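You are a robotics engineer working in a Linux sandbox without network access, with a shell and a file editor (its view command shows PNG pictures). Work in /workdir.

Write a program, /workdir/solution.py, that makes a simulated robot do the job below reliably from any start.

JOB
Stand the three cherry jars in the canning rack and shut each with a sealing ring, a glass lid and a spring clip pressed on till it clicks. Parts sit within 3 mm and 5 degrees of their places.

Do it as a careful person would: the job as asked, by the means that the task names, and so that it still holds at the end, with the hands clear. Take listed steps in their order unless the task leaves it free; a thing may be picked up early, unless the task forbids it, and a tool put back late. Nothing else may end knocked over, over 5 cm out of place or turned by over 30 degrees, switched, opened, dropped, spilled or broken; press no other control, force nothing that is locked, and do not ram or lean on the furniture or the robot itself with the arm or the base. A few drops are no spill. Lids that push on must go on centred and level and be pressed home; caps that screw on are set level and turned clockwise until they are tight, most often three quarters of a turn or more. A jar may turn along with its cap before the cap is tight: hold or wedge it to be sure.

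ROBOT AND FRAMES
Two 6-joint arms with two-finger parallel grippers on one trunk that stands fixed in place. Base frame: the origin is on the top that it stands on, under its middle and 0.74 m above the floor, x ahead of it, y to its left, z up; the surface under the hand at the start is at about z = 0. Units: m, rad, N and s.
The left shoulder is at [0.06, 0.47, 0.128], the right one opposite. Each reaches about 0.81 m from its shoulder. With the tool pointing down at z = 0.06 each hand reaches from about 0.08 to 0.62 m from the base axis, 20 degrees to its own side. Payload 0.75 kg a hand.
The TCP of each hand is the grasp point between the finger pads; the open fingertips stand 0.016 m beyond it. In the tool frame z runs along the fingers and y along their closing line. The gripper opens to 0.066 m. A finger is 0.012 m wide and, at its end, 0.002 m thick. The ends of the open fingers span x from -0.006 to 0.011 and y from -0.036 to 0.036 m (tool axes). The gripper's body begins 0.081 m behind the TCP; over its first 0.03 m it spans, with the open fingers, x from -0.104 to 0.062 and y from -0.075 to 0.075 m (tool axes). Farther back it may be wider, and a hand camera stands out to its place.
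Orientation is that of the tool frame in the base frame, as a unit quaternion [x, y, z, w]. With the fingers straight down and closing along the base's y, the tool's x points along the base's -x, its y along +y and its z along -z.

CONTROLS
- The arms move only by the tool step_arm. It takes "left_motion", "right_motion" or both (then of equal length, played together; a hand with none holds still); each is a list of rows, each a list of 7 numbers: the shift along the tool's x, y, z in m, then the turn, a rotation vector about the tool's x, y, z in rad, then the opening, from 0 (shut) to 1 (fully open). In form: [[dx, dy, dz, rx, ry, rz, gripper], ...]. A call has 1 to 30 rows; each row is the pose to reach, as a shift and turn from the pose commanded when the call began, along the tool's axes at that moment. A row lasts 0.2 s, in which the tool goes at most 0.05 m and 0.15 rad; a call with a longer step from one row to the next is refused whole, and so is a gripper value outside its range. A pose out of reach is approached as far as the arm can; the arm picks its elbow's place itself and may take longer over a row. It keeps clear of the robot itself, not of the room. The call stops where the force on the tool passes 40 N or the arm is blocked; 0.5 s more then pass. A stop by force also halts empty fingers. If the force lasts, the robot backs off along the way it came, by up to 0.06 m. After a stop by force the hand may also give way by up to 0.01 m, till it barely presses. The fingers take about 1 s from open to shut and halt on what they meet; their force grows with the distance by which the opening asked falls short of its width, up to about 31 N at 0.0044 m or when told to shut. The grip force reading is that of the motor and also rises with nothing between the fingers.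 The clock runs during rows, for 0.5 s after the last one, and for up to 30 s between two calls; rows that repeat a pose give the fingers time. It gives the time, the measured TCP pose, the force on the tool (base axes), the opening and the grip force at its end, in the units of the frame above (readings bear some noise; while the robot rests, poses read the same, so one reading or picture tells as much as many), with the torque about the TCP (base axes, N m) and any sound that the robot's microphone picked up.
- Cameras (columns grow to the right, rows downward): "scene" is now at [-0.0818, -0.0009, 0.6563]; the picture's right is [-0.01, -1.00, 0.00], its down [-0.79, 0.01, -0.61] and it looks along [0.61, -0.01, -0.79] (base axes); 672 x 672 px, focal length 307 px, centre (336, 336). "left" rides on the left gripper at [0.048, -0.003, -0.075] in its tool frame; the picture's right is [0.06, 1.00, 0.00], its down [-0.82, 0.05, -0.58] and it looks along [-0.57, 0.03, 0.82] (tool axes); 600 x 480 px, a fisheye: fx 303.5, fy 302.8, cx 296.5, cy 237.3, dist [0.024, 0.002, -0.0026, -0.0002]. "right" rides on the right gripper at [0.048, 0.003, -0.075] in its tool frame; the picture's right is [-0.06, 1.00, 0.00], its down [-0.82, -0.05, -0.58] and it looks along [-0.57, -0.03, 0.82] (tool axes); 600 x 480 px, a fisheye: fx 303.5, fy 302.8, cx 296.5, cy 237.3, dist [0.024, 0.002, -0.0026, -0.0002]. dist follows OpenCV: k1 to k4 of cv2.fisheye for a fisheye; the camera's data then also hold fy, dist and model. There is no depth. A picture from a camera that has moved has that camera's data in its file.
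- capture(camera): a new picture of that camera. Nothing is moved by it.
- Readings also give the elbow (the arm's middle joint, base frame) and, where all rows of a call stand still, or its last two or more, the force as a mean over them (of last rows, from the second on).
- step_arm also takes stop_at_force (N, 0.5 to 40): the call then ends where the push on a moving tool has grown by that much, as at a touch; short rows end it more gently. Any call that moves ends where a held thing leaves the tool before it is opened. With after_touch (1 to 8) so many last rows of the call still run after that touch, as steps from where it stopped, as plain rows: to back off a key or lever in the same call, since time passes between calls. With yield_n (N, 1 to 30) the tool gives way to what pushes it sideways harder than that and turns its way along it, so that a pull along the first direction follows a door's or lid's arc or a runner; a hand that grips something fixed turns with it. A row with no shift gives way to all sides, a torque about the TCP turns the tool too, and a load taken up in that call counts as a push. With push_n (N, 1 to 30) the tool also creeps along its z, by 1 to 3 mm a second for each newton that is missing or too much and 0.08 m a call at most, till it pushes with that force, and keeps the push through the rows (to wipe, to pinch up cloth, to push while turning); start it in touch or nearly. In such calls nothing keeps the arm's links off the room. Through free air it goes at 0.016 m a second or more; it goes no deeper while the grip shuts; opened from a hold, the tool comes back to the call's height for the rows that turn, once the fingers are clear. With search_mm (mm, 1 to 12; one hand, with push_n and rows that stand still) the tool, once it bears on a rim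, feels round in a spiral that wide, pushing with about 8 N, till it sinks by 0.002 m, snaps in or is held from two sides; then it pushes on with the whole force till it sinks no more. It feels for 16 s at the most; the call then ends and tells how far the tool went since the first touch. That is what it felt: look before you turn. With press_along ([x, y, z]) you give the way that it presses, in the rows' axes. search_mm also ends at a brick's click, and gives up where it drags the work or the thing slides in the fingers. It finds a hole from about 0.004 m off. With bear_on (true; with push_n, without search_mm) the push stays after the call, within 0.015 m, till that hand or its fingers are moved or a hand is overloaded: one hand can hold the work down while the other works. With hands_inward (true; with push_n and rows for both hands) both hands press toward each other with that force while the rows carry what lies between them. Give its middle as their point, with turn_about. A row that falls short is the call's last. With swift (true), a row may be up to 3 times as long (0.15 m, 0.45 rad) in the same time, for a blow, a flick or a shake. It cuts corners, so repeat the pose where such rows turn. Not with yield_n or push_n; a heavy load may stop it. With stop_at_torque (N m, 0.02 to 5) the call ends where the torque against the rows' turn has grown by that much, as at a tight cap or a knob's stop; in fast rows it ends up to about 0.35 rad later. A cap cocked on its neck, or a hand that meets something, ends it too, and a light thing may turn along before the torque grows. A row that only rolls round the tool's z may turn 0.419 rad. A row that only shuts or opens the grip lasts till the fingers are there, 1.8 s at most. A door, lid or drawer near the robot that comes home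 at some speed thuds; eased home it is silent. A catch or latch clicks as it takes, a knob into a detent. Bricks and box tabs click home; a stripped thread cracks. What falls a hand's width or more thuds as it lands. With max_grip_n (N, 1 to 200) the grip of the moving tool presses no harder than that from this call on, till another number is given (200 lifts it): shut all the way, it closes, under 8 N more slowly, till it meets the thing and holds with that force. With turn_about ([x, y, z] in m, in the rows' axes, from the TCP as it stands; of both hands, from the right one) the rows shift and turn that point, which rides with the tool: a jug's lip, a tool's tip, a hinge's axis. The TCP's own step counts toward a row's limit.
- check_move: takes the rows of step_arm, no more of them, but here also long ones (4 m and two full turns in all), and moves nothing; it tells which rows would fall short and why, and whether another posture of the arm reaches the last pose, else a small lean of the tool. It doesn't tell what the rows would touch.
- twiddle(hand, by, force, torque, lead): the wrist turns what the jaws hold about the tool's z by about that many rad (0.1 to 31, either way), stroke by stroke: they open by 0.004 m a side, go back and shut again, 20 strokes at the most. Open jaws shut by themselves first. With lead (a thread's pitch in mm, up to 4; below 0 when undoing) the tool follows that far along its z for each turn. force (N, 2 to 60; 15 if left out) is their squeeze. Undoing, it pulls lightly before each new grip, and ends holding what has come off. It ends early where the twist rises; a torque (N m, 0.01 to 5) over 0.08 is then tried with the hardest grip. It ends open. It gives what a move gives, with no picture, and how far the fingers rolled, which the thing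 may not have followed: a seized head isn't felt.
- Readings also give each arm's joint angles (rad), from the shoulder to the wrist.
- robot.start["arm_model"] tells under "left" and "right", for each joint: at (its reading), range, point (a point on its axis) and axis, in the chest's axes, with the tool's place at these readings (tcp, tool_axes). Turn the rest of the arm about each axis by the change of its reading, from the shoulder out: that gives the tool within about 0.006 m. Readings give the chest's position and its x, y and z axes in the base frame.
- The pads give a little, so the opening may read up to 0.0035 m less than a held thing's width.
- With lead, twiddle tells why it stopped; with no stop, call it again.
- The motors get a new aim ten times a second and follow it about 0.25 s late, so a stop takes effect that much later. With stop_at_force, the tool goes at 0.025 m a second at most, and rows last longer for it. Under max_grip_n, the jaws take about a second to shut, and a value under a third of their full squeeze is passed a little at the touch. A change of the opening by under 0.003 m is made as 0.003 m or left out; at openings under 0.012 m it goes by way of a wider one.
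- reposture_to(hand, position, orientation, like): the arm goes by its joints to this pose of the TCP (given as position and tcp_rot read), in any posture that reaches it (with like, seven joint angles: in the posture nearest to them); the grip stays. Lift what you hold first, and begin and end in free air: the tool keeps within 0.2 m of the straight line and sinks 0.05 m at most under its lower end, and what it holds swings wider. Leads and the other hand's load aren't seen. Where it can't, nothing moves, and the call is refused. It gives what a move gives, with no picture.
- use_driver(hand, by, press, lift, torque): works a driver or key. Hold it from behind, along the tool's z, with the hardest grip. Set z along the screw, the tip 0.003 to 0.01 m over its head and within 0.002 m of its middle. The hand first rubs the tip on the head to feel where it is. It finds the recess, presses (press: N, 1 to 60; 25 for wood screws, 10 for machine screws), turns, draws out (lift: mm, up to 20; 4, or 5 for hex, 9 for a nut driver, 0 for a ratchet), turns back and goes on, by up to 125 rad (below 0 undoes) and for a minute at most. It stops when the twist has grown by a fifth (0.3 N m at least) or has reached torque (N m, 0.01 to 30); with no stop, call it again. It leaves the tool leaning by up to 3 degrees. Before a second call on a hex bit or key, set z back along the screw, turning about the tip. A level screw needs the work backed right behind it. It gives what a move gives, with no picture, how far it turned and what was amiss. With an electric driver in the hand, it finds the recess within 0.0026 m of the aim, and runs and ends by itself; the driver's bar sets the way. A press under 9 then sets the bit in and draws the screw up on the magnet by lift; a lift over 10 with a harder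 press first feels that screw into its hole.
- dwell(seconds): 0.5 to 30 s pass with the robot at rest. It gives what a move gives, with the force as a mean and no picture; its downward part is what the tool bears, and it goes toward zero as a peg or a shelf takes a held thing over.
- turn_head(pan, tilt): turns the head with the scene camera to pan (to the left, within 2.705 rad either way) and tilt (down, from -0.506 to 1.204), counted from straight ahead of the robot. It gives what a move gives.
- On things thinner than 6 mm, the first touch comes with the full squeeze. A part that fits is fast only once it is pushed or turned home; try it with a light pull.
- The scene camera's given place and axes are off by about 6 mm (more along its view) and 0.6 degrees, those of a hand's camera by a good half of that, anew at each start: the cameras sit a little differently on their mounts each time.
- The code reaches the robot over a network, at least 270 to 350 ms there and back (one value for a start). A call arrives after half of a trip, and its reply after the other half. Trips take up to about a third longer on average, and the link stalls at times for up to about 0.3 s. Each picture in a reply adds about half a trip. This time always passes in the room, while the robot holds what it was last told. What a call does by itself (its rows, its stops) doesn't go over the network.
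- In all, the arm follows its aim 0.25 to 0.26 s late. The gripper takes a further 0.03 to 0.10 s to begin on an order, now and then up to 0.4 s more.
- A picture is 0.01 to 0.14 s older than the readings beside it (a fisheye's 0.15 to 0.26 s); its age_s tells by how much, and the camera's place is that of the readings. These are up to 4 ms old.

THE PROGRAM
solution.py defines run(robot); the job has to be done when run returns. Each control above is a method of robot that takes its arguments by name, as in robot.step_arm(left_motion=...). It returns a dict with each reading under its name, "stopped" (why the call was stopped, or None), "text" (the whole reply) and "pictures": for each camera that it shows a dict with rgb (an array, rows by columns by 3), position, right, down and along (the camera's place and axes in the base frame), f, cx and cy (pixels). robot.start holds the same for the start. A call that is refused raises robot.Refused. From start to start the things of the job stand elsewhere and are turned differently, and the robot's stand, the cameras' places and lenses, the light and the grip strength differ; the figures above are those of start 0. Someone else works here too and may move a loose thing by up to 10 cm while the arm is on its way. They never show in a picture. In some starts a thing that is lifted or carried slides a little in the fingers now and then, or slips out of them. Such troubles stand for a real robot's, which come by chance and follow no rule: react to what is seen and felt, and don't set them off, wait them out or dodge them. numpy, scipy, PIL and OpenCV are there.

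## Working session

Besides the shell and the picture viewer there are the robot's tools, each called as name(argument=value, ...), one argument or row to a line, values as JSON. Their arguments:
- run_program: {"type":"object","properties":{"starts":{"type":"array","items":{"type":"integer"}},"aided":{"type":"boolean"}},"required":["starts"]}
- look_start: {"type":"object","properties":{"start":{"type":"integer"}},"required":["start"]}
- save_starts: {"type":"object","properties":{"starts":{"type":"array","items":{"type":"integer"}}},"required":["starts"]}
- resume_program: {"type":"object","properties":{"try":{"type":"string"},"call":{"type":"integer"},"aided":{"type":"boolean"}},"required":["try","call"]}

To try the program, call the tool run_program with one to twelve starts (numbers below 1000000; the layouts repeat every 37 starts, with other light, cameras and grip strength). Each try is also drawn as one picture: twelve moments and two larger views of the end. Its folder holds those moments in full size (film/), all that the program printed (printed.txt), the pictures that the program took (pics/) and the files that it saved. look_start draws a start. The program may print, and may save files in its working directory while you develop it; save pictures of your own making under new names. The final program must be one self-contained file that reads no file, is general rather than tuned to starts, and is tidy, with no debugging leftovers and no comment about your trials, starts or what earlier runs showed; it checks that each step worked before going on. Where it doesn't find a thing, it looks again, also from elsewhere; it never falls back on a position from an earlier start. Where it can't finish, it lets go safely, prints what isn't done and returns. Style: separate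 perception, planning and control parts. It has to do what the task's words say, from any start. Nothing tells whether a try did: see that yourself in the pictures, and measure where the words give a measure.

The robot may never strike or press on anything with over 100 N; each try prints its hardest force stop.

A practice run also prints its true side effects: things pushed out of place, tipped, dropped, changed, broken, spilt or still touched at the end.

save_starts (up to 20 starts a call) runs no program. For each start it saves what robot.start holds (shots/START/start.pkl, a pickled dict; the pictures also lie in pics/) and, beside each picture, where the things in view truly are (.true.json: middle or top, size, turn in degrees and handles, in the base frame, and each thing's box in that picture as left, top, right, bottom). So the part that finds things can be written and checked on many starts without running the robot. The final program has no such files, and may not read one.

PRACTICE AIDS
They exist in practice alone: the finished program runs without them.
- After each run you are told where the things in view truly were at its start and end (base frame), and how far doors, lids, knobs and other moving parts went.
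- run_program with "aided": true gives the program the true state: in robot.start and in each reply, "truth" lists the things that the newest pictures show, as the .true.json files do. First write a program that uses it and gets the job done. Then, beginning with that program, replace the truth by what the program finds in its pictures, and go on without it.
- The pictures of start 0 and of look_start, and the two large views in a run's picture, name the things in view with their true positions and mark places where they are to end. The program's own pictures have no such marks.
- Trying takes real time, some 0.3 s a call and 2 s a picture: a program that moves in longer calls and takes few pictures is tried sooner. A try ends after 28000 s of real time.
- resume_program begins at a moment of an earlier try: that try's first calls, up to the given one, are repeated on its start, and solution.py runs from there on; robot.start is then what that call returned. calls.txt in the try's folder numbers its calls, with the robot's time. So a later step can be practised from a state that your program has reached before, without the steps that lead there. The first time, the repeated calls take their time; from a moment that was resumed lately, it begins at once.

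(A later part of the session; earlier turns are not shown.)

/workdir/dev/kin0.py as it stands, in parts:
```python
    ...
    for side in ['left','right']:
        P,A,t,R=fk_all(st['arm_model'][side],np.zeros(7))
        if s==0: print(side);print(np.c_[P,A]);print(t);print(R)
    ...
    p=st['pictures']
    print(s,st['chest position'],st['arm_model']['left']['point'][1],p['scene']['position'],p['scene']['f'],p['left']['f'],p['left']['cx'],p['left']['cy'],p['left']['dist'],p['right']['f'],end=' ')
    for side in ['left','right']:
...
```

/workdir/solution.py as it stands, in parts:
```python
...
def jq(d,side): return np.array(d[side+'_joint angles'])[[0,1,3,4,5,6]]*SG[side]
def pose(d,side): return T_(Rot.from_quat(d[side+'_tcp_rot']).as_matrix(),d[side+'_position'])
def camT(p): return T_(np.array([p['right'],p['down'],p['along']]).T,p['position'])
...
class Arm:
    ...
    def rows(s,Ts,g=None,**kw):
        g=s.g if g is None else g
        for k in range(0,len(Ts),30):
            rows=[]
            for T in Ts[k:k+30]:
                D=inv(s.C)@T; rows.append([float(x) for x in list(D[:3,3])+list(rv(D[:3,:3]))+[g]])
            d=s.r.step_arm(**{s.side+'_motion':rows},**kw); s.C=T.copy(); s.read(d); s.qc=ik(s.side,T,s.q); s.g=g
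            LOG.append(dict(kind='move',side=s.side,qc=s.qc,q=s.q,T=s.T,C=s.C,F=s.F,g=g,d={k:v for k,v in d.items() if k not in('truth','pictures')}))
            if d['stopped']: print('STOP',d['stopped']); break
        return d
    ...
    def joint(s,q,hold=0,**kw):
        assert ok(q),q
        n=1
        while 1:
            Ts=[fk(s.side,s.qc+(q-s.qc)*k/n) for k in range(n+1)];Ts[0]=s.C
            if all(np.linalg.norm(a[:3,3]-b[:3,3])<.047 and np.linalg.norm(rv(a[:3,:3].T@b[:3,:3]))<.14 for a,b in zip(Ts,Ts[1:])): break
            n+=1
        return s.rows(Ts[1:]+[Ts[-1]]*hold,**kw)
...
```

View /workdir/dev/v/a.png

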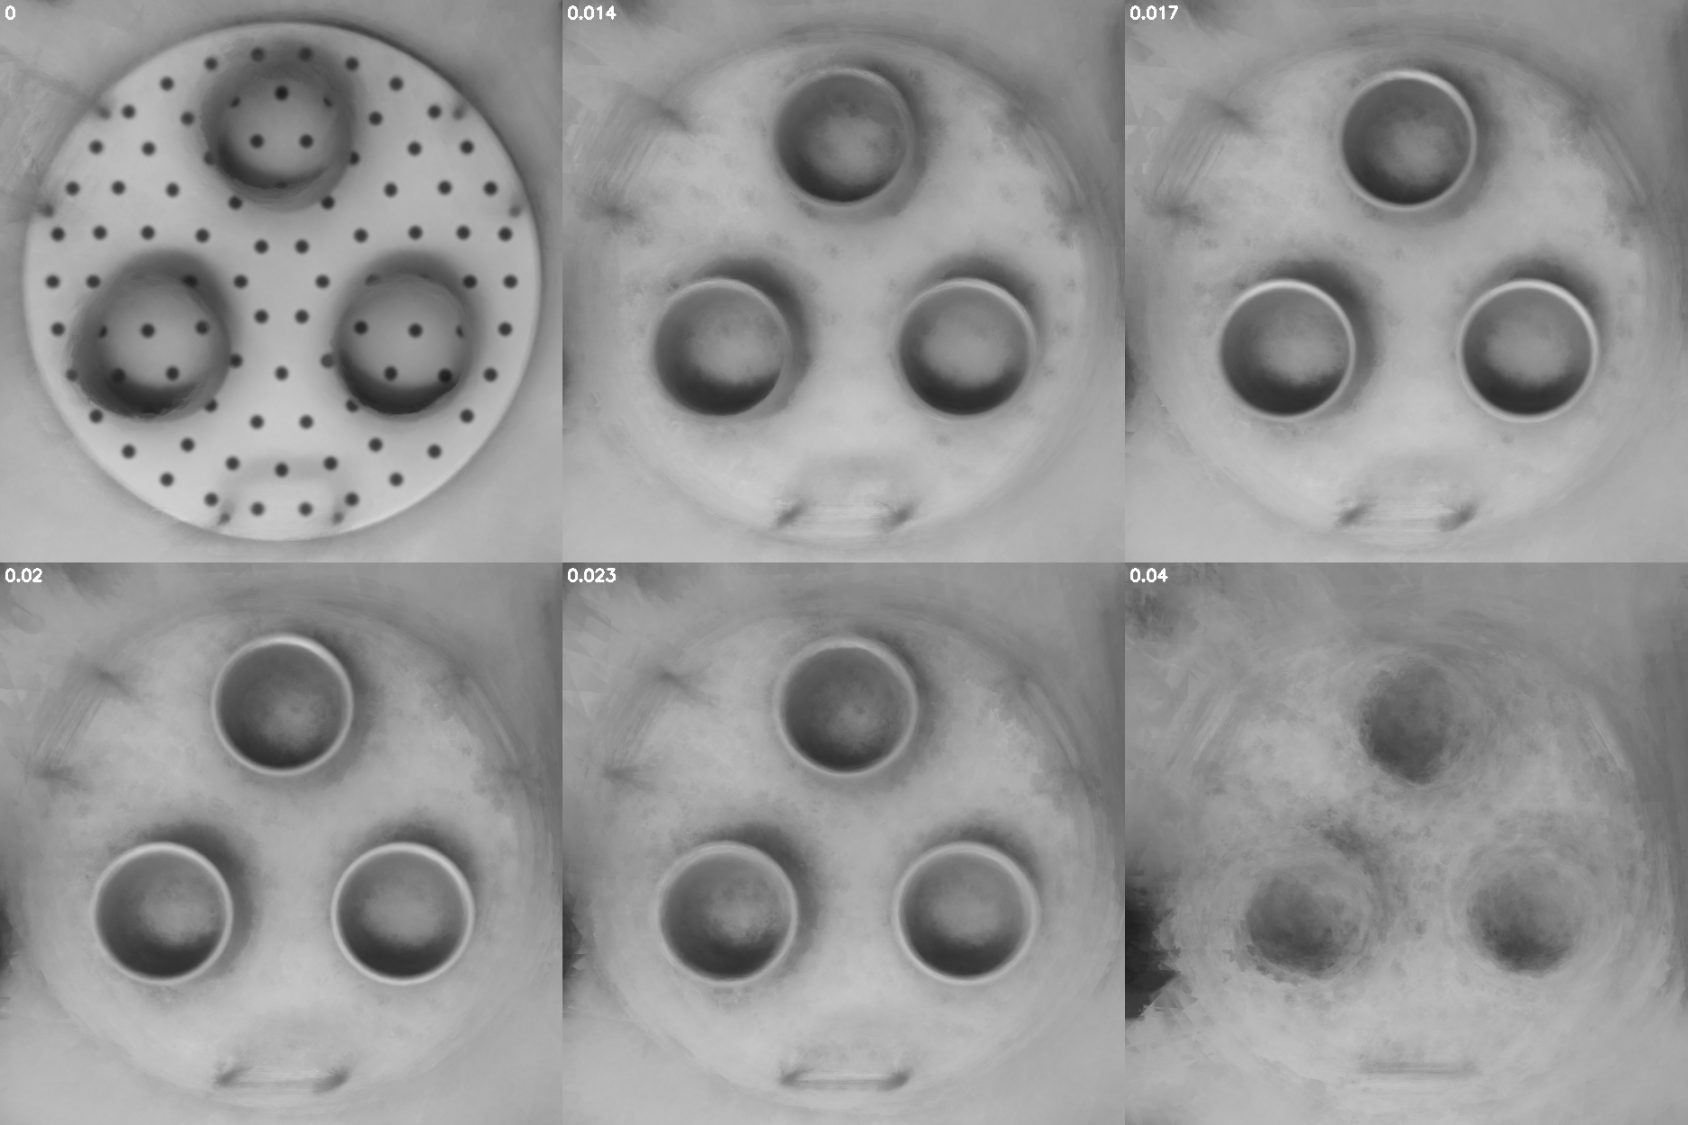

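```bash
cd /workdir; mkdir -p dev/src; cat > dev/src/10_geometry.py <<'E'
"""Stand three cherry jars in the canning rack and shut each with ring, lid and clip.

Parts of the program: geometry, perception, planning, control and the job itself.
Units are metres, radians and newtons; poses are 4 x 4 matrices in the base frame.
"""
import itertools
from dataclasses import dataclass

import cv2
import numpy as np
from scipy import ndimage
from scipy.optimize import least_squares
from scipy.spatial import cKDTree
from scipy.spatial.transform import Rotation

# =====================================================================================
# Geometry
# =====================================================================================

X, Y, Z = np.eye(3)
SIDES = ("left", "right")
rad = np.radians
inv = np.linalg.inv
norm = np.linalg.norm


class Trouble(Exception):
    """A step that did not work out."""


def turn(axis, angle):
    """Rotation matrices about the x (0), y (1) or z (2) axis."""
    angle = np.asarray(angle, float)
    i, j = (axis + 1) % 3, (axis + 2) % 3
    matrix = np.zeros(angle.shape + (3, 3))
    matrix[..., axis, axis] = 1.0
    matrix[..., i, i] = matrix[..., j, j] = np.cos(angle)
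    matrix[..., j, i] = np.sin(angle)
    matrix[..., i, j] = -matrix[..., j, i]
    return matrix


def from_rotvec(vector):
    return cv2.Rodrigues(np.array(vector, float))[0]


def to_rotvec(matrix):
    return Rotation.from_matrix(matrix[..., :3, :3]).as_rotvec()


def pose(position=(0.0, 0.0, 0.0), rotation=np.eye(3)):
    position = np.asarray(position, float)
    result = np.zeros(position.shape[:-1] + (4, 4))
    result[..., :3, :3], result[..., :3, 3], result[..., 3, 3] = rotation, position, 1.0
    return result


def small_pose(six):
    """The pose for a shift (first three numbers) and a rotation vector (last three)."""
    return pose(six[:3], from_rotvec(six[3:]))


def flat_pose(x, y, z, yaw):
    return pose((x, y, z), turn(2, yaw))


def shifted(frame, shift):
    return pose(frame[:3, 3] + shift, frame[:3, :3])


def blend(first, second, share):
    rotation = from_rotvec(share * to_rotvec(first[:3, :3].T @ second[:3, :3]))
    return pose(first[:3, 3] + share * (second[:3, 3] - first[:3, 3]), first[:3, :3] @ rotation)


def apply(frame, points):
    return np.asarray(points, float) @ frame[:3, :3].T + frame[:3, 3]


def unit(vector):
    return vector / (norm(vector, axis=-1, keepdims=True) + 1e-12)


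def wrap(angle, period=2 * np.pi):
    return (angle + period / 2) % period - period / 2


def bearing(vector):
    return np.arctan2(vector[1], vector[0])


def heading(angle):
    return np.stack([np.cos(angle), np.sin(angle), np.zeros_like(angle)], -1)


def spokes(count):
    """Level unit vectors all the way round."""
    return heading(np.arange(count) * 2 * np.pi / count)


def angle_between(first, second):
    return np.arccos(np.clip(unit(first) @ unit(second), -1.0, 1.0))


def tool_axes(azimuth, lean=0.0):
    """Fingers down with the camera looking towards azimuth, the tips then leant that way."""
    return turn(2, azimuth) @ turn(1, np.pi - lean)


class Kinematics:
    """The nominal arm: waist, shoulder, elbow and a three-joint wrist."""

    UPPER_ARM = np.array([0.0595, 0.0, 0.3])
    FOREARM = 0.3
    HAND = 0.1997
    JOINTS = [0, 1, 3, 4, 5, 6]
    MASSES = ((1, 0.8), (2, 0.3), (3, 0.45), (5, 0.75))

    def __init__(self, start, side):
        model = start["arm_model"][side]
        self.shoulder = np.round(np.add(start["chest position"], model["point"][1]), 3)
        mirrored = np.sign(model["axis"][0][2])
        self.sign = np.array([mirrored, 1, 1, mirrored, 1, mirrored])
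        self.low, self.high = np.array(model["range"])[self.JOINTS].T

    def chain(self, q):
        """Elbow, wrist centre and tool pose for one or many sets of joint angles."""
        q = np.asarray(q, float)
        waist = turn(2, q[..., 0])
        elbow = self.shoulder + waist @ turn(1, q[..., 1]) @ self.UPPER_ARM
        forearm = waist @ turn(1, q[..., 1] + q[..., 2])
        wrist = elbow + self.FOREARM * forearm[..., 2]
        hand = forearm @ turn(2, q[..., 3]) @ turn(1, q[..., 4]) @ turn(2, q[..., 5])
        return elbow, wrist, pose(wrist + self.HAND * hand[..., 2], hand)

    def forward(self, q):
        return self.chain(q)[2]

    def inverse(self, tool):
        """Both elbow-up solutions for a tool pose, or none where it is out of reach."""
        wrist = tool[:3, 3] - self.HAND * tool[:3, 2] - self.shoulder
        reach, upper = np.hypot(*wrist[:2]), norm(self.UPPER_ARM)
        cosine = (wrist @ wrist - upper ** 2 - self.FOREARM ** 2) / (2 * upper * self.FOREARM)
        if abs(cosine) > 1:
            return []
        bend, kink = np.arccos(cosine), np.arctan2(self.UPPER_ARM[0], self.UPPER_ARM[2])
        shoulder = np.arctan2(reach, wrist[2]) - kink - np.arctan2(
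            self.FOREARM * np.sin(bend), upper + self.FOREARM * cosine)
        arm = [bearing(wrist), shoulder, bend + kink]
        rest = (turn(2, arm[0]) @ turn(1, arm[1] + arm[2])).T @ tool[:3, :3]
        pitch = np.arccos(np.clip(rest[2, 2], -1, 1))
        return [np.array(arm + [np.arctan2(s * rest[1, 2], s * rest[0, 2]), s * pitch,
                                np.arctan2(s * rest[2, 1], -s * rest[2, 0])]) for s in (1, -1)]

    def axes(self, q):
        """A point on each joint's axis, and the axes."""
        elbow, wrist, tool = self.chain(q)
        waist = turn(2, q[0])
        forearm = waist @ turn(1, q[1] + q[2]) @ turn(2, q[3])
        return (np.array([self.shoulder, self.shoulder, elbow, elbow, wrist, wrist]),
                np.array([Z, waist[:, 1], waist[:, 1], forearm[:, 2], forearm[:, 1], tool[:3, 2]]))

    def levers(self, q, point):
        """How each joint moves a point of the hand (6 x 3)."""
        origins, axes = self.axes(q)
        return np.cross(axes, point - origins)

    def gravity(self, q, payload=0.0):
        """The torque that the arm's weight and a payload put on each joint."""
        elbow, wrist, tool = self.chain(q)
        origins, axes = self.axes(q)
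        centres = ((self.shoulder + elbow) / 2, elbow + 0.35 * (wrist - elbow),
                   elbow + 0.75 * (wrist - elbow), tool[:3, 3] - 0.12 * tool[:3, 2], tool[:3, 3])
        torque = np.zeros(6)
        for (last, mass), centre in zip(self.MASSES + ((5, payload),), centres):
            torque[:last + 1] -= 9.81 * mass * np.cross(axes, centre - origins)[:last + 1, 2]
        return torque


class ArmModel:
    """The true arm: the nominal one with errors in joint zeros, footing and camera mount."""

    SPREAD = np.array([0.02, 0.012, 0.012, 0.04, 0.03, 0.03]
                      + [0.004] * 3 + [0.01] * 3 + [0.0025] * 3 + [0.005] * 3)

    def __init__(self, start, side):
        self.nominal = Kinematics(start, side)
        read = pose(start[side + "_position"],
                    Rotation.from_quat(start[side + "_tcp_rot"]).as_matrix())
        self.given_mount = inv(read) @ given_camera(start["pictures"][side])
        self.set_errors(np.zeros(len(self.SPREAD)))

    def set_errors(self, errors):
        self.errors = np.array(errors)
        foot = pose(self.nominal.shoulder)
        self.footing = foot @ small_pose(errors[6:12]) @ inv(foot)
        self.mount = self.given_mount @ small_pose(errors[12:])

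    def tool(self, q):
        return self.footing @ self.nominal.forward(q + self.errors[:6])

    def camera(self, q):
        return self.tool(q) @ self.mount

    def solutions(self, tool):
        return [q - self.errors[:6] for q in self.nominal.inverse(inv(self.footing) @ tool)]

    def solve(self, tool, near):
        """The joint angles for a tool pose that continue from near."""
        options = [near + wrap(q - near) for q in self.solutions(tool)]
        if not options:
            raise Trouble("a pose is out of reach")
        return min(options, key=lambda q: np.abs(q - near).sum())


def given_camera(picture):
    axes = np.array([picture["right"], picture["down"], picture["along"]]).T
    return pose(picture["position"], Rotation.from_matrix(axes).as_matrix())


class View:
    """A picture with its lens and the pose of its camera."""

    def __init__(self, picture, camera):
        self.rgb = np.asarray(picture["rgb"], np.float32)
        self.camera = camera
        self.centre = np.array([picture["cx"], picture["cy"]], float)
        self.focal = np.array([picture["f"], picture.get("fy", picture["f"])], float)
        self.fisheye = picture.get("dist")

    @property
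    def eye(self):
        return self.camera[:3, 3]

    def _stretch(self, angle):
        k, square = self.fisheye, angle * angle
        return 1 + square * (k[0] + square * (k[1] + square * (k[2] + square * k[3])))

    def project(self, points, camera=None):
        camera = self.camera if camera is None else camera
        local = (np.asarray(points, float) - camera[:3, 3]) @ camera[:3, :3]
        if self.fisheye is None:
            scale = 1 / np.maximum(local[..., 2], 1e-6)
        else:
            off_axis = np.hypot(local[..., 0], local[..., 1]) + 1e-12
            angle = np.arctan2(off_axis, local[..., 2])
            scale = angle * self._stretch(np.minimum(angle, 1.5)) / off_axis
        return self.centre + self.focal * local[..., :2] * scale[..., None]

    def rays(self, pixels):
        plane = (np.asarray(pixels, float) - self.centre) / self.focal
        radius = norm(plane, axis=-1, keepdims=True) + 1e-12
        if self.fisheye is None:
            angle = np.arctan(radius)
        else:
            angle = radius
            for _ in range(6):
                angle = radius / self._stretch(angle)
        local = np.concatenate([plane * np.sin(angle) / radius, np.cos(angle)], -1)
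        return local @ self.camera[:3, :3].T

    def on_level(self, pixels, height):
        rays = self.rays(pixels)
        return self.eye + rays * ((height - self.eye[2]) / np.minimum(rays[..., 2:], -1e-3))


def sample(image, pixels, outside=0.0):
    """Values of an image at sub-pixel places (an array of at least 1 x 1 x 2)."""
    pixels = np.asarray(pixels, np.float32)
    flat = pixels.reshape(-1, pixels.shape[-2], 2)
    values = cv2.remap(image, flat, None, cv2.INTER_LINEAR, borderValue=(outside,) * 4)
    return values.reshape(pixels.shape[:-1] + image.shape[2:])


class Plan:
    """A level raster over the table; columns run along x and rows along y."""

    def __init__(self, low, high, step):
        self.low, self.step = np.array(low[:2], float), step
        x, y = (np.arange(a, b, step) for a, b in zip(low[:2], high[:2]))
        self.xy = np.stack(np.meshgrid(x, y), -1)

    @classmethod
    def around(cls, centre, half, step):
        return cls(np.subtract(centre[:2], half), np.add(centre[:2], half), step)

    def points(self, height):
        return np.dstack([self.xy, np.full(self.xy.shape[:2], height)])

    def draw(self, view, image, height):
        """An image of a view as it looks from straight above on the level at this height."""
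        return sample(image, view.project(self.points(height)))

    def blur(self, image, size):
        return cv2.GaussianBlur(image, (0, 0), size / self.step)

    def peaks(self, score, apart, least):
        """Places (x, y, score) of the local maxima, best first, to a fraction of a cell."""
        size = 2 * int(apart / self.step) + 1
        top = (score >= cv2.dilate(score, np.ones((size, size), np.uint8))) & (score > least)
        top[[0, -1]] = top[:, [0, -1]] = False
        row, column = np.nonzero(top)
        here, shifts = score[row, column], []
        for down, across in ((0, 1), (1, 0)):
            before, after = score[row - down, column - across], score[row + down, column + across]
            shifts.append(0.5 * (before - after) / np.minimum(before - 2 * here + after, -1e-9))
        found = np.c_[self.xy[row, column] + self.step * np.transpose(shifts), here]
        return found[np.argsort(-here)]
E
cat > dev/src/20_parts.py <<'E'


# Sizes of the things.  Each has its origin in the middle of its underside.

RACK_RADIUS = 0.115
PLATE_TOP = 0.005
CUP_TOP = PLATE_TOP + 0.02
CUP_INNER, CUP_OUTER = 0.0293, 0.032
CUPS = 0.062 * heading(rad([90, 210, 330]))
HANDLES = rad([30, 150, 270])
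HANDLE_OUT, HANDLE_HALF, HANDLE_TOP = 0.105, 0.028, 0.045
HOLES = np.concatenate([0.113 * share * spokes(6 * (k + 1)) + PLATE_TOP * Z
                        for k, share in enumerate((0.16, 0.36, 0.56, 0.74, 0.9))])

JAR_RADIUS, JAR_HEIGHT = 0.028, 0.085
LID_RADIUS, LID_HEIGHT = 0.028, 0.019
RING_OUTER, RING_HEIGHT = 0.0285, 0.003
E
cat > dev/src/30_calibration.py <<'E'


# =====================================================================================
# Perception
# =====================================================================================

def brightness(view):
    return np.log(view.rgb.mean(2) + 8)


def find_holes(view, centre):
    """Pixels of the round dark holes on the rack's plate around centre."""
    plan = Plan.around(centre, 0.16, 0.0007)
    grey = plan.draw(view, brightness(view), PLATE_TOP)
    smooth = plan.blur(grey, 0.0012)
    around = np.min([np.roll(smooth, tuple(np.rint(step[:2] * 0.0053 / plan.step).astype(int)), (0, 1))
                     for step in spokes(12)], 0)
    spots = plan.peaks(plan.blur(grey, 0.003) - plan.blur(grey, 0.001), 0.002, 0.02)
    cells = np.rint((spots[:, :2] - plan.low) / plan.step).astype(int)
    spots = spots[(around - smooth)[cells[:, 1], cells[:, 0]] > 0.12]
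    return view.project(np.c_[spots[:, :2], np.full(len(spots), PLATE_TOP)])


def align_holes(seen, rack, reach, swing, zoom):
    """Move points seen on the plate so that most of them lie on the rack's holes."""
    plan = Plan.around((0, 0), 0.26, 0.001)
    gaps = cKDTree(HOLES[:, :2]).query(plan.xy, distance_upper_bound=0.008)[0]
    reward = np.exp(-(gaps / 0.0025) ** 2)
    local = apply(inv(rack), seen)
    shifts = Plan.around((0, 0), reach, 0.002).xy.reshape(-1, 1, 2)
    best, moved = -1.0, None
    for angle, scale in itertools.product(np.arange(-swing, swing + 0.01, 0.025),
                                          np.arange(1 - zoom, 1.01 + zoom, 0.03)):
        trials = scale * (local @ turn(2, angle))[:, :2] + shifts
        cells = np.clip(np.rint((trials - plan.low) / plan.step).astype(int), 0, len(reward) - 1)
        scores = reward[cells[..., 1], cells[..., 0]].sum(1)
        if scores.max() > best:
            best, moved = scores.max(), trials[scores.argmax()]
    return moved


def match_holes(view, rack, reach, swing=0.0, zoom=0.0):
    """Which holes a view shows, their pixels and the camera pose that they imply; or None."""
    pixels = find_holes(view, rack[:3, 3])
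    if len(pixels) < 12:
        return None
    holes, tree = apply(rack, HOLES), cKDTree(HOLES[:, :2])
    local = align_holes(view.on_level(pixels, PLATE_TOP), rack, reach, swing, zoom)
    trial = View.__new__(View)
    vars(trial).update(vars(view))
    for gate in (0.004, 0.003, 0.002, 0.001):
        gaps, index = tree.query(local)
        good = gaps < gate
        if good.sum() < 12:
            return None
        fit = least_squares(
            lambda step: (view.project(holes[index[good]], trial.camera @ small_pose(step))
                          - pixels[good]).ravel(), np.zeros(6), loss="soft_l1", f_scale=0.4)
        trial.camera = trial.camera @ small_pose(fit.x)
        local = apply(inv(rack), trial.on_level(pixels, PLATE_TOP))[:, :2]
    if good.sum() < 0.55 * len(pixels) or fit.fun.std() > 0.5:
        return None
    return index[good], pixels[good], trial.camera


def slopes(function, at, steps):
    """A function's value and its derivatives by finite differences."""
    value = function(at)
    return value, np.transpose([(function(at + step) - value) / step.sum() for step in np.diag(steps)])


class Calibration:
    """Fits both arms' errors and the rack's place to the holes that the hand cameras saw."""

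    PIXEL_NOISE = 0.25
    HOLES_PER_VIEW = 12

    def __init__(self, models, rack):
        self.models = models
        self.place = np.array([rack[0, 3], rack[1, 3], bearing(rack[:, 0])])
        self.first_place = self.place.copy()
        self.sightings = []
        size = len(ArmModel.SPREAD)
        self.columns = {side: np.r_[k * size:(k + 1) * size, 2 * size:2 * size + 3]
                        for k, side in enumerate(SIDES)}
        self.spread = np.r_[ArmModel.SPREAD, ArmModel.SPREAD, 0.01, 0.01, 0.1]
        self.information = np.diag(self.spread ** -2)

    @property
    def rack(self):
        return flat_pose(*self.place[:2], 0.0, self.place[2])

    def _linearise(self, side, q, view, index):
        """Where holes should show, how that depends on the unknowns, and the view's weight."""
        model, errors = self.models[side], self.models[side].errors

        def pixels(unknowns):
            model.set_errors(unknowns[:-3])
            rack = flat_pose(*unknowns[-3:-1], 0.0, unknowns[-1])
            return view.project(apply(rack, HOLES[index]), model.camera(q)).ravel()

        value, slope = slopes(pixels, np.r_[errors, self.place], np.full(len(errors) + 3, 1e-5))
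        model.set_errors(errors)
        full = np.zeros((len(value), len(self.spread)))
        full[:, self.columns[side]] = slope
        return value, full, self.HOLES_PER_VIEW / len(index) / self.PIXEL_NOISE ** 2

    def add(self, side, q, view, index, pixels):
        """Take in one view and refit; returns the worst view's misfit in pixels."""
        self.sightings.append((side, q, view, index, pixels))
        for _ in range(3):
            offsets = np.concatenate([self.models[s].errors for s in SIDES]
                                     + [self.place - self.first_place])
            self.information, pull, misfits = np.diag(self.spread ** -2), offsets / self.spread ** 2, []
            for *sighting, seen in self.sightings:
                value, slope, weight = self._linearise(*sighting)
                self.information = self.information + weight * slope.T @ slope
                pull = pull + weight * slope.T @ (value - seen.ravel())
                misfits.append(np.sqrt(np.mean((value - seen.ravel()) ** 2)))
            offsets = offsets - np.linalg.solve(self.information, pull)
            for s in SIDES:
                self.models[s].set_errors(offsets[self.columns[s][:-3]])
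            self.place = self.first_place + offsets[-3:]
        return max(misfits)

    def gain(self, side, q, view):
        """How much a view from these joint angles would tell."""
        _, slope, weight = self._linearise(side, q, view, np.arange(0, len(HOLES), 5))
        return np.linalg.slogdet(self.information + weight * slope.T @ slope)[1]
E
cat > dev/src/50_planning.py <<'E'


# =====================================================================================
# Planning
# =====================================================================================

@dataclass
class Box:
    frame: np.ndarray
    half: tuple

    def distance(self, points):
        beyond = np.abs((points - self.frame[:3, 3]) @ self.frame[:3, :3]) - self.half
        return norm(np.maximum(beyond, 0), axis=-1) + np.minimum(beyond.max(-1), 0)


@dataclass
class Post:
    """An upright cylinder that stands on the table."""
    centre: np.ndarray
    radius: float
    top: float

    def distance(self, points):
        out = np.hypot(points[..., 0] - self.centre[0], points[..., 1] - self.centre[1]) - self.radius
        up = points[..., 2] - self.top
        return np.hypot(np.maximum(out, 0), np.maximum(up, 0)) + np.minimum(np.maximum(out, up), 0)


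@dataclass
class Rod:
    start: np.ndarray
    end: np.ndarray
    radius: float

    def distance(self, points):
        along, offset = self.end - self.start, points - self.start
        share = np.clip((offset * along).sum(-1) / (along * along).sum(-1), 0, 1)
        return norm(offset - share[..., None] * along, axis=-1) - self.radius


def box_points(low, high, spacing):
    """Points over the surface of a box."""
    lines = [np.linspace(a, b, int(np.ceil((b - a) / spacing)) + 1) for a, b in zip(low, high)]
    grid = np.stack(np.meshgrid(*lines), -1).reshape(-1, 3)
    return grid[(np.isclose(grid, low) | np.isclose(grid, high)).any(1)]


def drum_points(radius, low, high):
    return np.concatenate([radius * spokes(12) + height * Z
                           for height in np.linspace(low, high, int((high - low) / 0.03) + 2)])


FINGER_TIP = 0.016
FULL_OPENING = 0.066
# Cross-sections of a finger: place along the tool's z, least and greatest x, thickness.
FINGER_SECTIONS = np.array([[-0.081, -0.016, 0.02, 0.042], [-0.055, -0.014, 0.018, 0.042],
                            [-0.04, -0.012, 0.016, 0.032], [0.0, -0.007, 0.012, 0.011],
                            [FINGER_TIP, -0.006, 0.011, 0.003]])
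HAND_BODY = np.concatenate([box_points((-0.03, -0.075, -0.115), (0.03, 0.075, -0.081), 0.025),
                            box_points((-0.104, -0.025, -0.135), (-0.03, 0.025, -0.081), 0.025),
                            box_points((0.03, -0.015, -0.1), (0.064, 0.015, -0.066), 0.02),
                            drum_points(0.04, -0.19, -0.125)])


def finger_points(width):
    points = []
    for z in (FINGER_TIP, 0.008, 0.0, -0.012, -0.026, -0.04, -0.055, -0.07):
        low, high, thick = (np.interp(z, FINGER_SECTIONS[:, 0], FINGER_SECTIONS[:, k]) for k in (1, 2, 3))
        points += [(x, sign * (width / 2 + y), z)
                   for x in (low, high) for y in (0.0, thick) for sign in (-1, 1)]
    return np.array(points)


def hand_points(width, load=None):
    return np.concatenate([HAND_BODY, finger_points(width)] + ([] if load is None else [load]))


def robot_fixtures(shoulders):
    """The head's pole and the feet of the arms."""
    shapes = [Post(np.zeros(3), 0.055, 0.12), Rod(0.1 * Z, np.array([-0.09, 0.0, 0.6]), 0.03)]
    for shoulder in shoulders:
        shapes += [Post(shoulder, 0.105, 0.02), Post(shoulder, 0.07, 0.16),
                   Box(pose((shoulder[0] - 0.12, shoulder[1], 0.04)), (0.09, 0.06, 0.04))]
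    return shapes


def arm_shapes(model, q):
    """An arm as an obstacle for the other."""
    (elbow, wrist, _), tool = model.nominal.chain(q), model.tool(q)
    return [Rod(model.nominal.shoulder, elbow, 0.07), Rod(elbow, wrist, 0.06),
            Rod(wrist, tool[:3, 3], 0.05), Box(tool @ pose((-0.02, 0, -0.08)), (0.1, 0.09, 0.065))]


class Planner:
    """Collision checks and paths for one arm with its fingers and load as they are."""

    JOINT_MARGIN = 0.12
    LEAST_ELBOW, LEAST_WRIST = 0.5, 0.25
    MOST_FOREARM_ROLL = 1.75
    LINK_RADIUS = 0.045

    def __init__(self, model, obstacles, width=FULL_OPENING, load=None):
        self.model, self.obstacles = model, obstacles
        self.points = hand_points(width, load)
        self.low = model.nominal.low + self.JOINT_MARGIN
        self.high = model.nominal.high - self.JOINT_MARGIN
        self.low[[2, 3, 4]] = self.LEAST_ELBOW, -self.MOST_FOREARM_ROLL, self.LEAST_WRIST
        self.high[3] = self.MOST_FOREARM_ROLL

    def allowed(self, q):
        return bool(np.all((q >= self.low) & (q <= self.high)))

    def posture(self, tool):
        """Joint angles for a tool pose in the usual posture, or None."""
        return next((q for q in self.model.solutions(tool) if self.allowed(q)), None)

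    def clearance(self, path):
        """The least gap to anything, for each set of joint angles."""
        path = np.atleast_2d(path)
        elbow, wrist, _ = self.model.nominal.chain(path)
        tools = self.model.tool(path)
        hand = self.points @ tools[:, :3, :3].transpose(0, 2, 1) + tools[:, None, :3, 3]
        shares = np.linspace(0, 1.05, 8)[:, None]
        forearm = elbow[:, None] + shares * (wrist - elbow)[:, None]
        upper_arm = Rod(self.model.nominal.shoulder, elbow[:, None], self.LINK_RADIUS)
        gaps = np.minimum(hand[..., 2].min(1), upper_arm.distance(hand).min(1))
        for shape in self.obstacles:
            gaps = np.minimum(gaps, shape.distance(forearm).min(1) - self.LINK_RADIUS)
            near = shape.distance(tools[:, :3, 3] - 0.07 * tools[:, :3, 2]) < gaps + 0.2
            if near.any():
                gaps[near] = np.minimum(gaps[near], shape.distance(hand[near]).min(1))
        return gaps

    def line(self, q, goal):
        """Joint angles along the straight line from the tool's pose at q to goal, or None."""
        start = self.model.tool(q)
        count = int(max(norm(goal[:3, 3] - start[:3, 3]) / 0.008,
                        norm(to_rotvec(inv(start) @ goal)) / 0.05)) + 1
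        path = [q]
        for share in np.arange(1, count + 1) / count:
            tool = blend(start, goal, share)
            if not self.model.solutions(tool):
                return None
            path.append(self.model.solve(tool, path[-1]))
        path = np.array(path)
        slack = self.JOINT_MARGIN / 2
        return path if np.all((path > self.low - slack) & (path < self.high + slack)) else None

    def _free(self, first, second, margin):
        steps = np.abs(second - first) / (0.03, 0.03, 0.04, 0.08, 0.08, 0.15)
        return self.clearance(np.linspace(first, second, int(steps.max()) + 2)).min() > margin

    def route(self, start, goal, margin=0.025):
        """Corners of a free path in joint space."""
        margin = min(margin, self.clearance([start, goal]).min() - 0.002)
        random = np.random.default_rng(0)
        reached, corners = [[start], [goal]], [start, goal]
        for attempt in range(400):
            if all(self._free(a, b, margin) for a, b in zip(corners, corners[1:])):
                return self._shorten(corners, margin)
            mix = start + random.uniform() * (goal - start)
            spread = min(1.0, 0.1 + attempt / 60)
            via = np.clip(mix + spread * (random.normal(size=6) * (0.5, 0.4, 0.4, 0.4, 0.4, 0.6)
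                                          - (0, 0.5, 0.1, 0, -0.3, 0)), self.low, self.high)
            links = [next((k for k in range(min(len(side), 5))
                           if self._free(side[k], via, margin) and (k == 0 or side[k] is not via)), None)
                     for side in reached]
            if None not in links:
                ahead, behind = (side[:1] + side[k:k + 1] * (k > 0) for side, k in zip(reached, links))
                corners = ahead + [via] + behind[::-1]
            for side, k in zip(reached, links):
                if k == 0:
                    side.insert(1, via)
        raise Trouble("no free way for the arm")

    def _shorten(self, corners, margin):
        for k in range(1, len(corners) - 1):
            for _ in range(4):
                straighter = (corners[k - 1] + 4 * corners[k] + corners[k + 1]) / 6
                if self._free(corners[k - 1], straighter, margin) and \
                        self._free(straighter, corners[k + 1], margin):
                    corners[k] = straighter
        return np.array(corners)

    def best(self, tools, near, margin, costs=None):
        """Of some tool poses the cheapest that is in reach and clear: (index, joint angles)."""
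        options = []
        for k, tool in enumerate(tools):
            q = self.posture(tool)
            if q is not None:
                options.append((travel(near, q) + (0 if costs is None else costs[k]), k, q))
        for _, k, q in sorted(options, key=lambda option: option[0]):
            if self.clearance(q)[0] > margin:
                return k, q
        return None, None


def travel(first, second):
    """A rough price of moving between two sets of joint angles."""
    return float(np.abs(second - first) @ (0.3, 0.3, 0.2, 0.15, 0.1, 0.1))


SIGHT = unit(np.array([-0.25, 0.0, 1.0]))


def viewing_pose(model, target, distance, azimuth, slant, roll):
    """A tool pose that shows target clear of the fingers, seen slanted towards azimuth."""
    level = turn(1, -np.arctan2(SIGHT[0], SIGHT[2]))
    axes = tool_axes(azimuth, slant) @ turn(2, roll) @ level
    return pose(target - axes @ (model.mount[:3, 3] + distance * SIGHT), axes)
E
cat > dev/src/60_control.py <<'E'


# =====================================================================================
# Control
# =====================================================================================

class Arm:
    """Drives one arm, allowing for the sag and the friction of its soft joints."""

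    STIFFNESS = np.array([43.0, 265.0, 227.0, 10.4, 37.0, 10.4])
    SAG = np.array([0.0, 0.0026, 0.002, 0.015, 0.012, 0.0])
    FRICTION = np.array([0.002, 0.006, 0.005, 0.0035, 0.0035, 0.0035])
    LOAD_FRICTION = np.array([0.0, 0.0011, 0.0004, 0.0, 0.002, 0.0])
    ROW_SHIFT, ROW_TURN, MOST_ROWS = 0.048, 0.145, 30

    def __init__(self, robot, side):
        self.robot, self.side = robot, side
        self.model = ArmModel(robot.start, side)
        self.nominal = self.model.nominal
        self.opening = FULL_OPENING
        self.payload = 0.0
        self.bias = np.zeros(6)
        self.going = np.zeros(6)
        self.sounds = ""
        self._read(robot.start)
        self.wanted = self.q.copy()
        self.aim = None

    @property
    def tool(self):
        return self.model.tool(self.q)

    def _read(self, reply):
        """Take the joint angles that best agree with all the readings."""
        nominal, side = self.nominal, self.side
        coarse = np.array(reply[side + "_joint angles"])[nominal.JOINTS] * nominal.sign
        axes = Rotation.from_quat(reply[side + "_tcp_rot"]).as_matrix()

        def misfit(q):
            elbow, _, tool = nominal.chain(q)
            twist = tool[:3, :3].T @ axes
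            return np.r_[(tool[:3, 3] - reply[side + "_position"]) / 1e-4,
                         (twist - twist.T)[[2, 0, 1], [1, 2, 0]] / 1.4e-3,
                         (elbow - reply[side + "_elbow"]) / 3e-4, (q - coarse) / 6e-4]

        value, slope = slopes(misfit, coarse, np.full(6, 1e-5))
        self.q = coarse - np.linalg.lstsq(slope, value, rcond=None)[0]
        self.width = reply[side + "_gripper_width"]
        self.reply = reply
        self.sounds += " ".join(line for line in reply["text"].splitlines() if "sound" in line or "heard" in line)

    def _command(self, q):
        """The joint command that brings the joints to rest at q, given the way they are going."""
        self.going = np.clip(self.going + (q - self.wanted) / 0.002, -1, 1)
        self.wanted = q
        load = self.nominal.gravity(q, self.payload)
        sag = self.SAG * self.nominal.gravity(q)
        sag += (load - self.nominal.gravity(q)) / self.STIFFNESS
        return q - sag + self.going * (self.FRICTION + self.LOAD_FRICTION * np.abs(load)) + self.bias

    def take_over(self):
        """Give the arm a known aim where it stands."""
        self.wanted, self.going, self.bias = self.q.copy(), np.zeros(6), np.zeros(6)
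        command = self._command(self.wanted)
        self.aim = self.nominal.forward(command)
        self._read(self.robot.reposture_to(
            hand=self.side, position=self.aim[:3, 3].tolist(),
            orientation=Rotation.from_matrix(self.aim[:3, :3]).as_quat().tolist(),
            like=np.insert(command * self.nominal.sign, 2, 0.0).tolist()))

    def _send(self, aims, **options):
        """Play aims of the tool as rows, with rows between them where they lie far apart."""
        rows, last = [], self.aim
        for aim in aims:
            count = int(max(norm(aim[:3, 3] - last[:3, 3]) / self.ROW_SHIFT,
                            norm(to_rotvec(inv(last) @ aim)) / self.ROW_TURN)) + 1
            rows += [blend(last, aim, (k + 1) / count) for k in range(count)]
            last = aim
        for first in range(0, len(rows), self.MOST_ROWS):
            chunk = rows[first:first + self.MOST_ROWS]
            steps = inv(self.aim) @ np.array(chunk)
            motion = np.c_[steps[:, :3, 3], to_rotvec(steps), np.full(len(chunk), self.opening / FULL_OPENING)]
            reply = self.robot.step_arm(**{self.side + "_motion": motion.tolist()}, **options)
            self._read(reply)
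            self.aim = chunk[-1]
            if reply["stopped"]:
                self.take_over()
                raise Trouble(f"the {self.side} arm was stopped: {reply['stopped']}")

    def play(self, path, push=None):
        """Go through joint angles, one set a row; push is a force for the tool to exert."""
        commands = np.array([self._command(q) for q in path])
        if push is not None:
            commands += self.nominal.levers(path[-1], self.nominal.forward(path[-1])[:3, 3]) @ push / self.STIFFNESS
        self._send(self.nominal.forward(commands))

    def timed(self, corners, pace):
        """Rows along a path in joint space that start and end gently; pace is in metres a row."""
        dense = np.concatenate([corners[:1]] + [
            np.linspace(a, b, int(np.abs(b - a).max() / 0.04) + 2)[1:] for a, b in zip(corners, corners[1:])])
        tools = self.nominal.forward(dense)
        lengths = np.maximum(norm(np.diff(tools[:, :3, 3], axis=0), axis=1),
                             norm(to_rotvec(inv(tools[:-1]) @ tools[1:]), axis=1) / 3.2)
        along = np.r_[0, np.cumsum(lengths + 1e-9)]
        count = max(2, int(np.ceil(along[-1] / pace)) + 1)
        speeds = np.minimum(1, np.minimum(np.arange(count) + 0.7, count - np.arange(count) - 0.3) / 1.7)
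        marks = along[-1] * np.cumsum(speeds) / speeds.sum()
        return np.transpose([np.interp(marks, along, joint) for joint in dense.T])

    def travel(self, corners, pace=0.04):
        """Follow a path through free air."""
        self.bias = np.zeros(6)
        self.play(self.timed(np.asarray(corners), pace))
        if norm(self.tool[:3, 3] - self.model.tool(self.wanted)[:3, 3]) > 0.02:
            self.take_over()
            raise Trouble(f"the {self.side} arm fell short of its goal")

    def straight(self, start, goal, pace):
        """Joint angles, one set a row, along a straight line between two tool poses."""
        length = max(norm(goal[:3, 3] - start[:3, 3]), norm(to_rotvec(inv(start) @ goal)) / 3.2)
        count = max(1, int(np.ceil(length / pace - 1e-6)))
        return [self.model.solve(blend(start, goal, (k + 1) / count), self.wanted) for k in range(count)]

    def slide(self, goal, pace=0.008, rest=0):
        """Move the tool along a straight line."""
        path = self.straight(self.model.tool(self.wanted), goal, pace)
        self.play(path + path[-1:] * rest)

    def miss(self, goal, point=(0.0, 0.0, 0.0)):
        """How far a point of the hand is from where it would be at the goal, and the twist."""
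        tool = self.tool
        return apply(tool, point) - apply(goal, point), norm(to_rotvec(inv(goal) @ tool))

    def settle(self, goal, point=(0.0, 0.0, 0.0), within=0.0007, hop=0.016, tries=6, upright=0.0015):
        """Come down onto a pose in free air, again and again till a point of the hand is there."""
        above = shifted(goal, hop * Z)
        for _ in range(tries):
            rise = self.straight(self.model.tool(self.wanted), above, 0.016)
            fall = self.straight(above, goal, 0.005)
            self.play(rise + rise[-1:] + fall + fall[-1:] * 2)
            shift, twist = self.miss(goal, point)
            if norm(shift[:2]) < within and abs(shift[2]) < upright and twist < 0.015:
                break
            self.bias += 0.7 * np.clip(self.wanted - self.q, -0.02, 0.02)
        return shift

    def grip(self, width, force=200):
        """Set the opening and wait for the fingers."""
        self.opening = float(np.clip(width, 0.0, FULL_OPENING))
        self._send([self.aim] * 3, max_grip_n=force)

    def look(self):
        """A picture of the hand's camera with the arm at rest."""
        self._read(self.robot.dwell(seconds=0.5))
        view = View(self.robot.capture(camera=self.side)["pictures"][self.side], self.model.camera(self.q))
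        view.tool, view.width = self.tool, self.width
        return view
E
cat > dev/build.py <<'E'
import sys,glob
src=''.join(open(f).read() for f in sorted(glob.glob('/workdir/dev/src/*.py')))
open('/workdir/dev/sol.py','w').write(src)
if len(sys.argv)>1:
    src+='\n\n'+open('/workdir/dev/harness.py').read()+'\n'+open(sys.argv[1]).read()
open('/workdir/solution.py','w').write(src)
E
cat > dev/harness.py <<'E'
# ---- dev harness
import pickle, time, traceback, sys
np.set_printoptions(precision=4,suppress=True,linewidth=200)
deg=np.degrees
class Spy:
    def __init__(s,robot):
        s._r=robot; s.start=robot.start; s.Refused=robot.Refused; s.log=[]; s.truth=robot.start.get('truth'); s.n=0; s.clock=0
    def __getattr__(s,k):
        if k.startswith('__'): raise AttributeError(k)
        def call(**kw):
            d=getattr(s._r,k)(**kw); s.n+=1; s.clock=d.get('clock',s.clock)
            if d.get('truth'): s.truth=d['truth']
            if k!='capture': s.log.append((s.n,k,kw,{a:b for a,b in d.items() if a not in('truth','pictures')}))
            return d
        return call
    def __reduce__(s): return (dict,())
VIEWS=[]
def keep(tag,view,**kw):
    d=dict(vars(view)); d['rgb']=d['rgb'].astype(np.uint8); d={k:v for k,v in d.items() if not(isinstance(v,np.ndarray) and v.size>1000 and k!='rgb')}
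    VIEWS.append(dict(tag=tag,view=d,truth=SPY.truth,n=SPY.n,**kw)); return view
def things(name,truth=None): return [t for t in (truth or SPY.truth) if t['name']==name]
def all_truth():
    SPY.capture(camera='scene'); return SPY.truth
class _P(pickle.Pickler):
    def reducer_override(s,o):
        if isinstance(o,type) and globals().get(o.__name__) is o and o.__name__ in _MINE: return (eval,('__import__("sys")._cls["%s"]'%o.__name__,))
        return NotImplemented
_MINE=[k for k,v in list(globals().items()) if isinstance(v,type) and v.__module__==__name__]
sys._cls=globals()
def checkpoint(name,obj):
    with open(f'ck_{name}.pkl','wb') as f: _P(f).dump((SPY.n,obj))
    print('CHECKPOINT',name,'call',SPY.n,'t',SPY.clock)
def restore(path):
    n,obj=pickle.load(open(path,'rb')); SPY.n=n; return obj
def dev_run(fn):
    def run(robot):
        global SPY
        SPY=Spy(robot); t=time.time()
        try: fn(SPY)
        except Exception: traceback.print_exc(file=sys.stdout)
        finally:
            pickle.dump(dict(log=SPY.log,views=VIEWS),open('log.pkl','wb'))
            print('calls',SPY.n,'real',round(time.time()-t),'cpu',round(time.process_time()))
    return run
E
cat > dev/exp_common.py <<'E'
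def truth_obstacles(truth,skip=None):
    out=[]
    for t in truth:
        c=np.array(t['centre']);n=t['name'];F=flat_pose(*c,rad(t['yaw']))
        if skip is not None and norm(c[:2]-skip[:2])<.012 and n not in('canning rack','ring board','clip board'): continue
        if n=='canning rack':
            out.append(Post(c,.115,.025))
        elif 'jar' in n or 'lid' in n: out.append(Post(c,.029,t['foot_top_z'][1]))
        elif n=='leaflet': out.append(Box(F,np.array(t['size'])/2))
        elif 'pot' in n: out.append(Post(c,.15,.17))
        elif n=='ring board': out.append(Box(flat_pose(c[0],c[1],0,rad(t['yaw'])),(.135,.105,.008)))
        elif n=='clip board': out.append(Box(F,np.array(t['size'])/2))
    return out
class Rig:
    def __init__(s,robot):
        s.robot=robot; s.arms={k:Arm(robot,k) for k in SIDES}; s.truth=robot.start['truth']
        if not any('pot' in t['name'] for t in s.truth): s.truth=s.truth+[dict(name='pot',centre=[.628,.48,.085],yaw=0)]
    def planner(s,arm,skip=None,load=None):
        other=s.arms['left' if arm.side=='right' else 'right']
        return Planner(arm.model,truth_obstacles(s.truth,skip)+robot_fixtures([a.nominal.shoulder for a in s.arms.values()])+arm_shapes(other.model,other.q),arm.opening,load)
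    def go(s,arm,q,**kw):
        if q.shape==(4,4): q=s.planner(arm).posture(q)
        arm.travel(s.planner(arm,**kw).route(arm.wanted,q))
    def park(s,arm):
        sh=arm.nominal.shoulder; az=np.sign(sh[1])*.5
        s.go(arm,pose(sh*[1,1,0]+.22*heading(az)+.28*Z,tool_axes(az)))
    def calibrate(s,n=9):
        t=things('canning rack',s.truth)[0]
        s.cal=Calibration({k:a.model for k,a in s.arms.items()},flat_pose(*t['centre'][:2],0,rad(t['yaw'])))
        s.cal.spread[-3:]=[.0003,.0003,.01]
        rng=np.random.default_rng(0)
        for a in s.arms.values(): a.take_over()
        for a in s.arms.values(): s.park(a)
        for a in s.arms.values():
            pl=s.planner(a);c=s.cal.rack[:3,3];az=bearing(c-a.nominal.shoulder);Q=[]
            while len(Q)<60:
                q=pl.posture(viewing_pose(a.model,c,rng.uniform(.19,.34),az+rng.uniform(-1.8,1.8),rng.uniform(0,.85),rng.uniform(-np.pi,np.pi)))
                if q is not None and pl.clearance(q)[0]>.06: Q.append(q)
            v=View(s.robot.start['pictures'][a.side],np.eye(4))
            for k in range(n):
                q=max(Q,key=lambda q:s.cal.gain(a.side,q,v)-1.*travel(a.q,q))
                s.go(a,q);v=keep('cal',a.look(),q=a.q,side=a.side)
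                m=match_holes(v,s.cal.rack,*((.04,.125,.09) if k<2 else (.02,.05,.03)))
                if m is None: print('no match');Q=[x for x in Q if x is not q];continue
                e=(m[2]-v.camera)[:3,3]*1e3
                print(a.side,k,len(m[0]),'pred err',e.round(1),deg(to_rotvec(inv(v.camera)@m[2])).round(2),'fit',round(s.cal.add(a.side,a.q,v,m[0],m[1]),2),'track',((a.q-a.wanted)*1e3).round())
            print((a.model.errors*1e3).round(1))
            s.park(a)
        s.cal.sightings=[]
    def view(s,arm,target,dist,az,slant,tag,margin=.02,**kw):
        pl=s.planner(arm)
        k,q=pl.best([viewing_pose(arm.model,target,dist,az,slant,r) for r in np.arange(0,6.28,.26)],arm.q,margin)
        if q is None: print('no view',tag,az,slant);return
        s.go(arm,q);return keep(tag,arm.look(),target=target,**kw)
E
cat dev/exp_common.py > dev/e.py; cat >> dev/e.py <<'E'
@dev_run
def run(robot):
    rig=Rig(robot);rig.calibrate();checkpoint('cal',rig)
    L,R=rig.arms['left'],rig.arms['right']
    for arm,name,k,z in ((L,'open cherry jar',0,.06),(L,'spring clip',0,.007),(R,'glass lid',0,.01),(R,'sealing ring',1,.02)):
        t=things(name,rig.truth)[k];c=np.array(t['centre']);c[2]=z;az=bearing(c-arm.nominal.shoulder)
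        for d,a,sl in ((.14,0,0),(.14,0,.5),(.14,1.57,.6),(.14,-1.57,.6),(.14,3.14,.5),(.14,.7,.9),(.14,-.7,.9),(.14,1.57,1.15),(.14,-1.57,1.15),(.14,0,1.3)):
            rig.view(arm,c,d,az+a,sl,name,t=t,margin=.012)
        if name in('spring clip','sealing ring'): rig.park(arm)
    # gripper pictures
    for az in (0,1.57):
        rig.go(R,pose([.3,-.15,.12],tool_axes(az)))
        rig.view(L,np.array([.3,-.15,.18]),.3,-1.57,1.45,'hand',other=R.tool)
        rig.park(L)
E
python3 dev/build.py dev/e.py && python3 -c "import ast;ast.parse(open('solution.py').read())"
```

```text
(no output)
```

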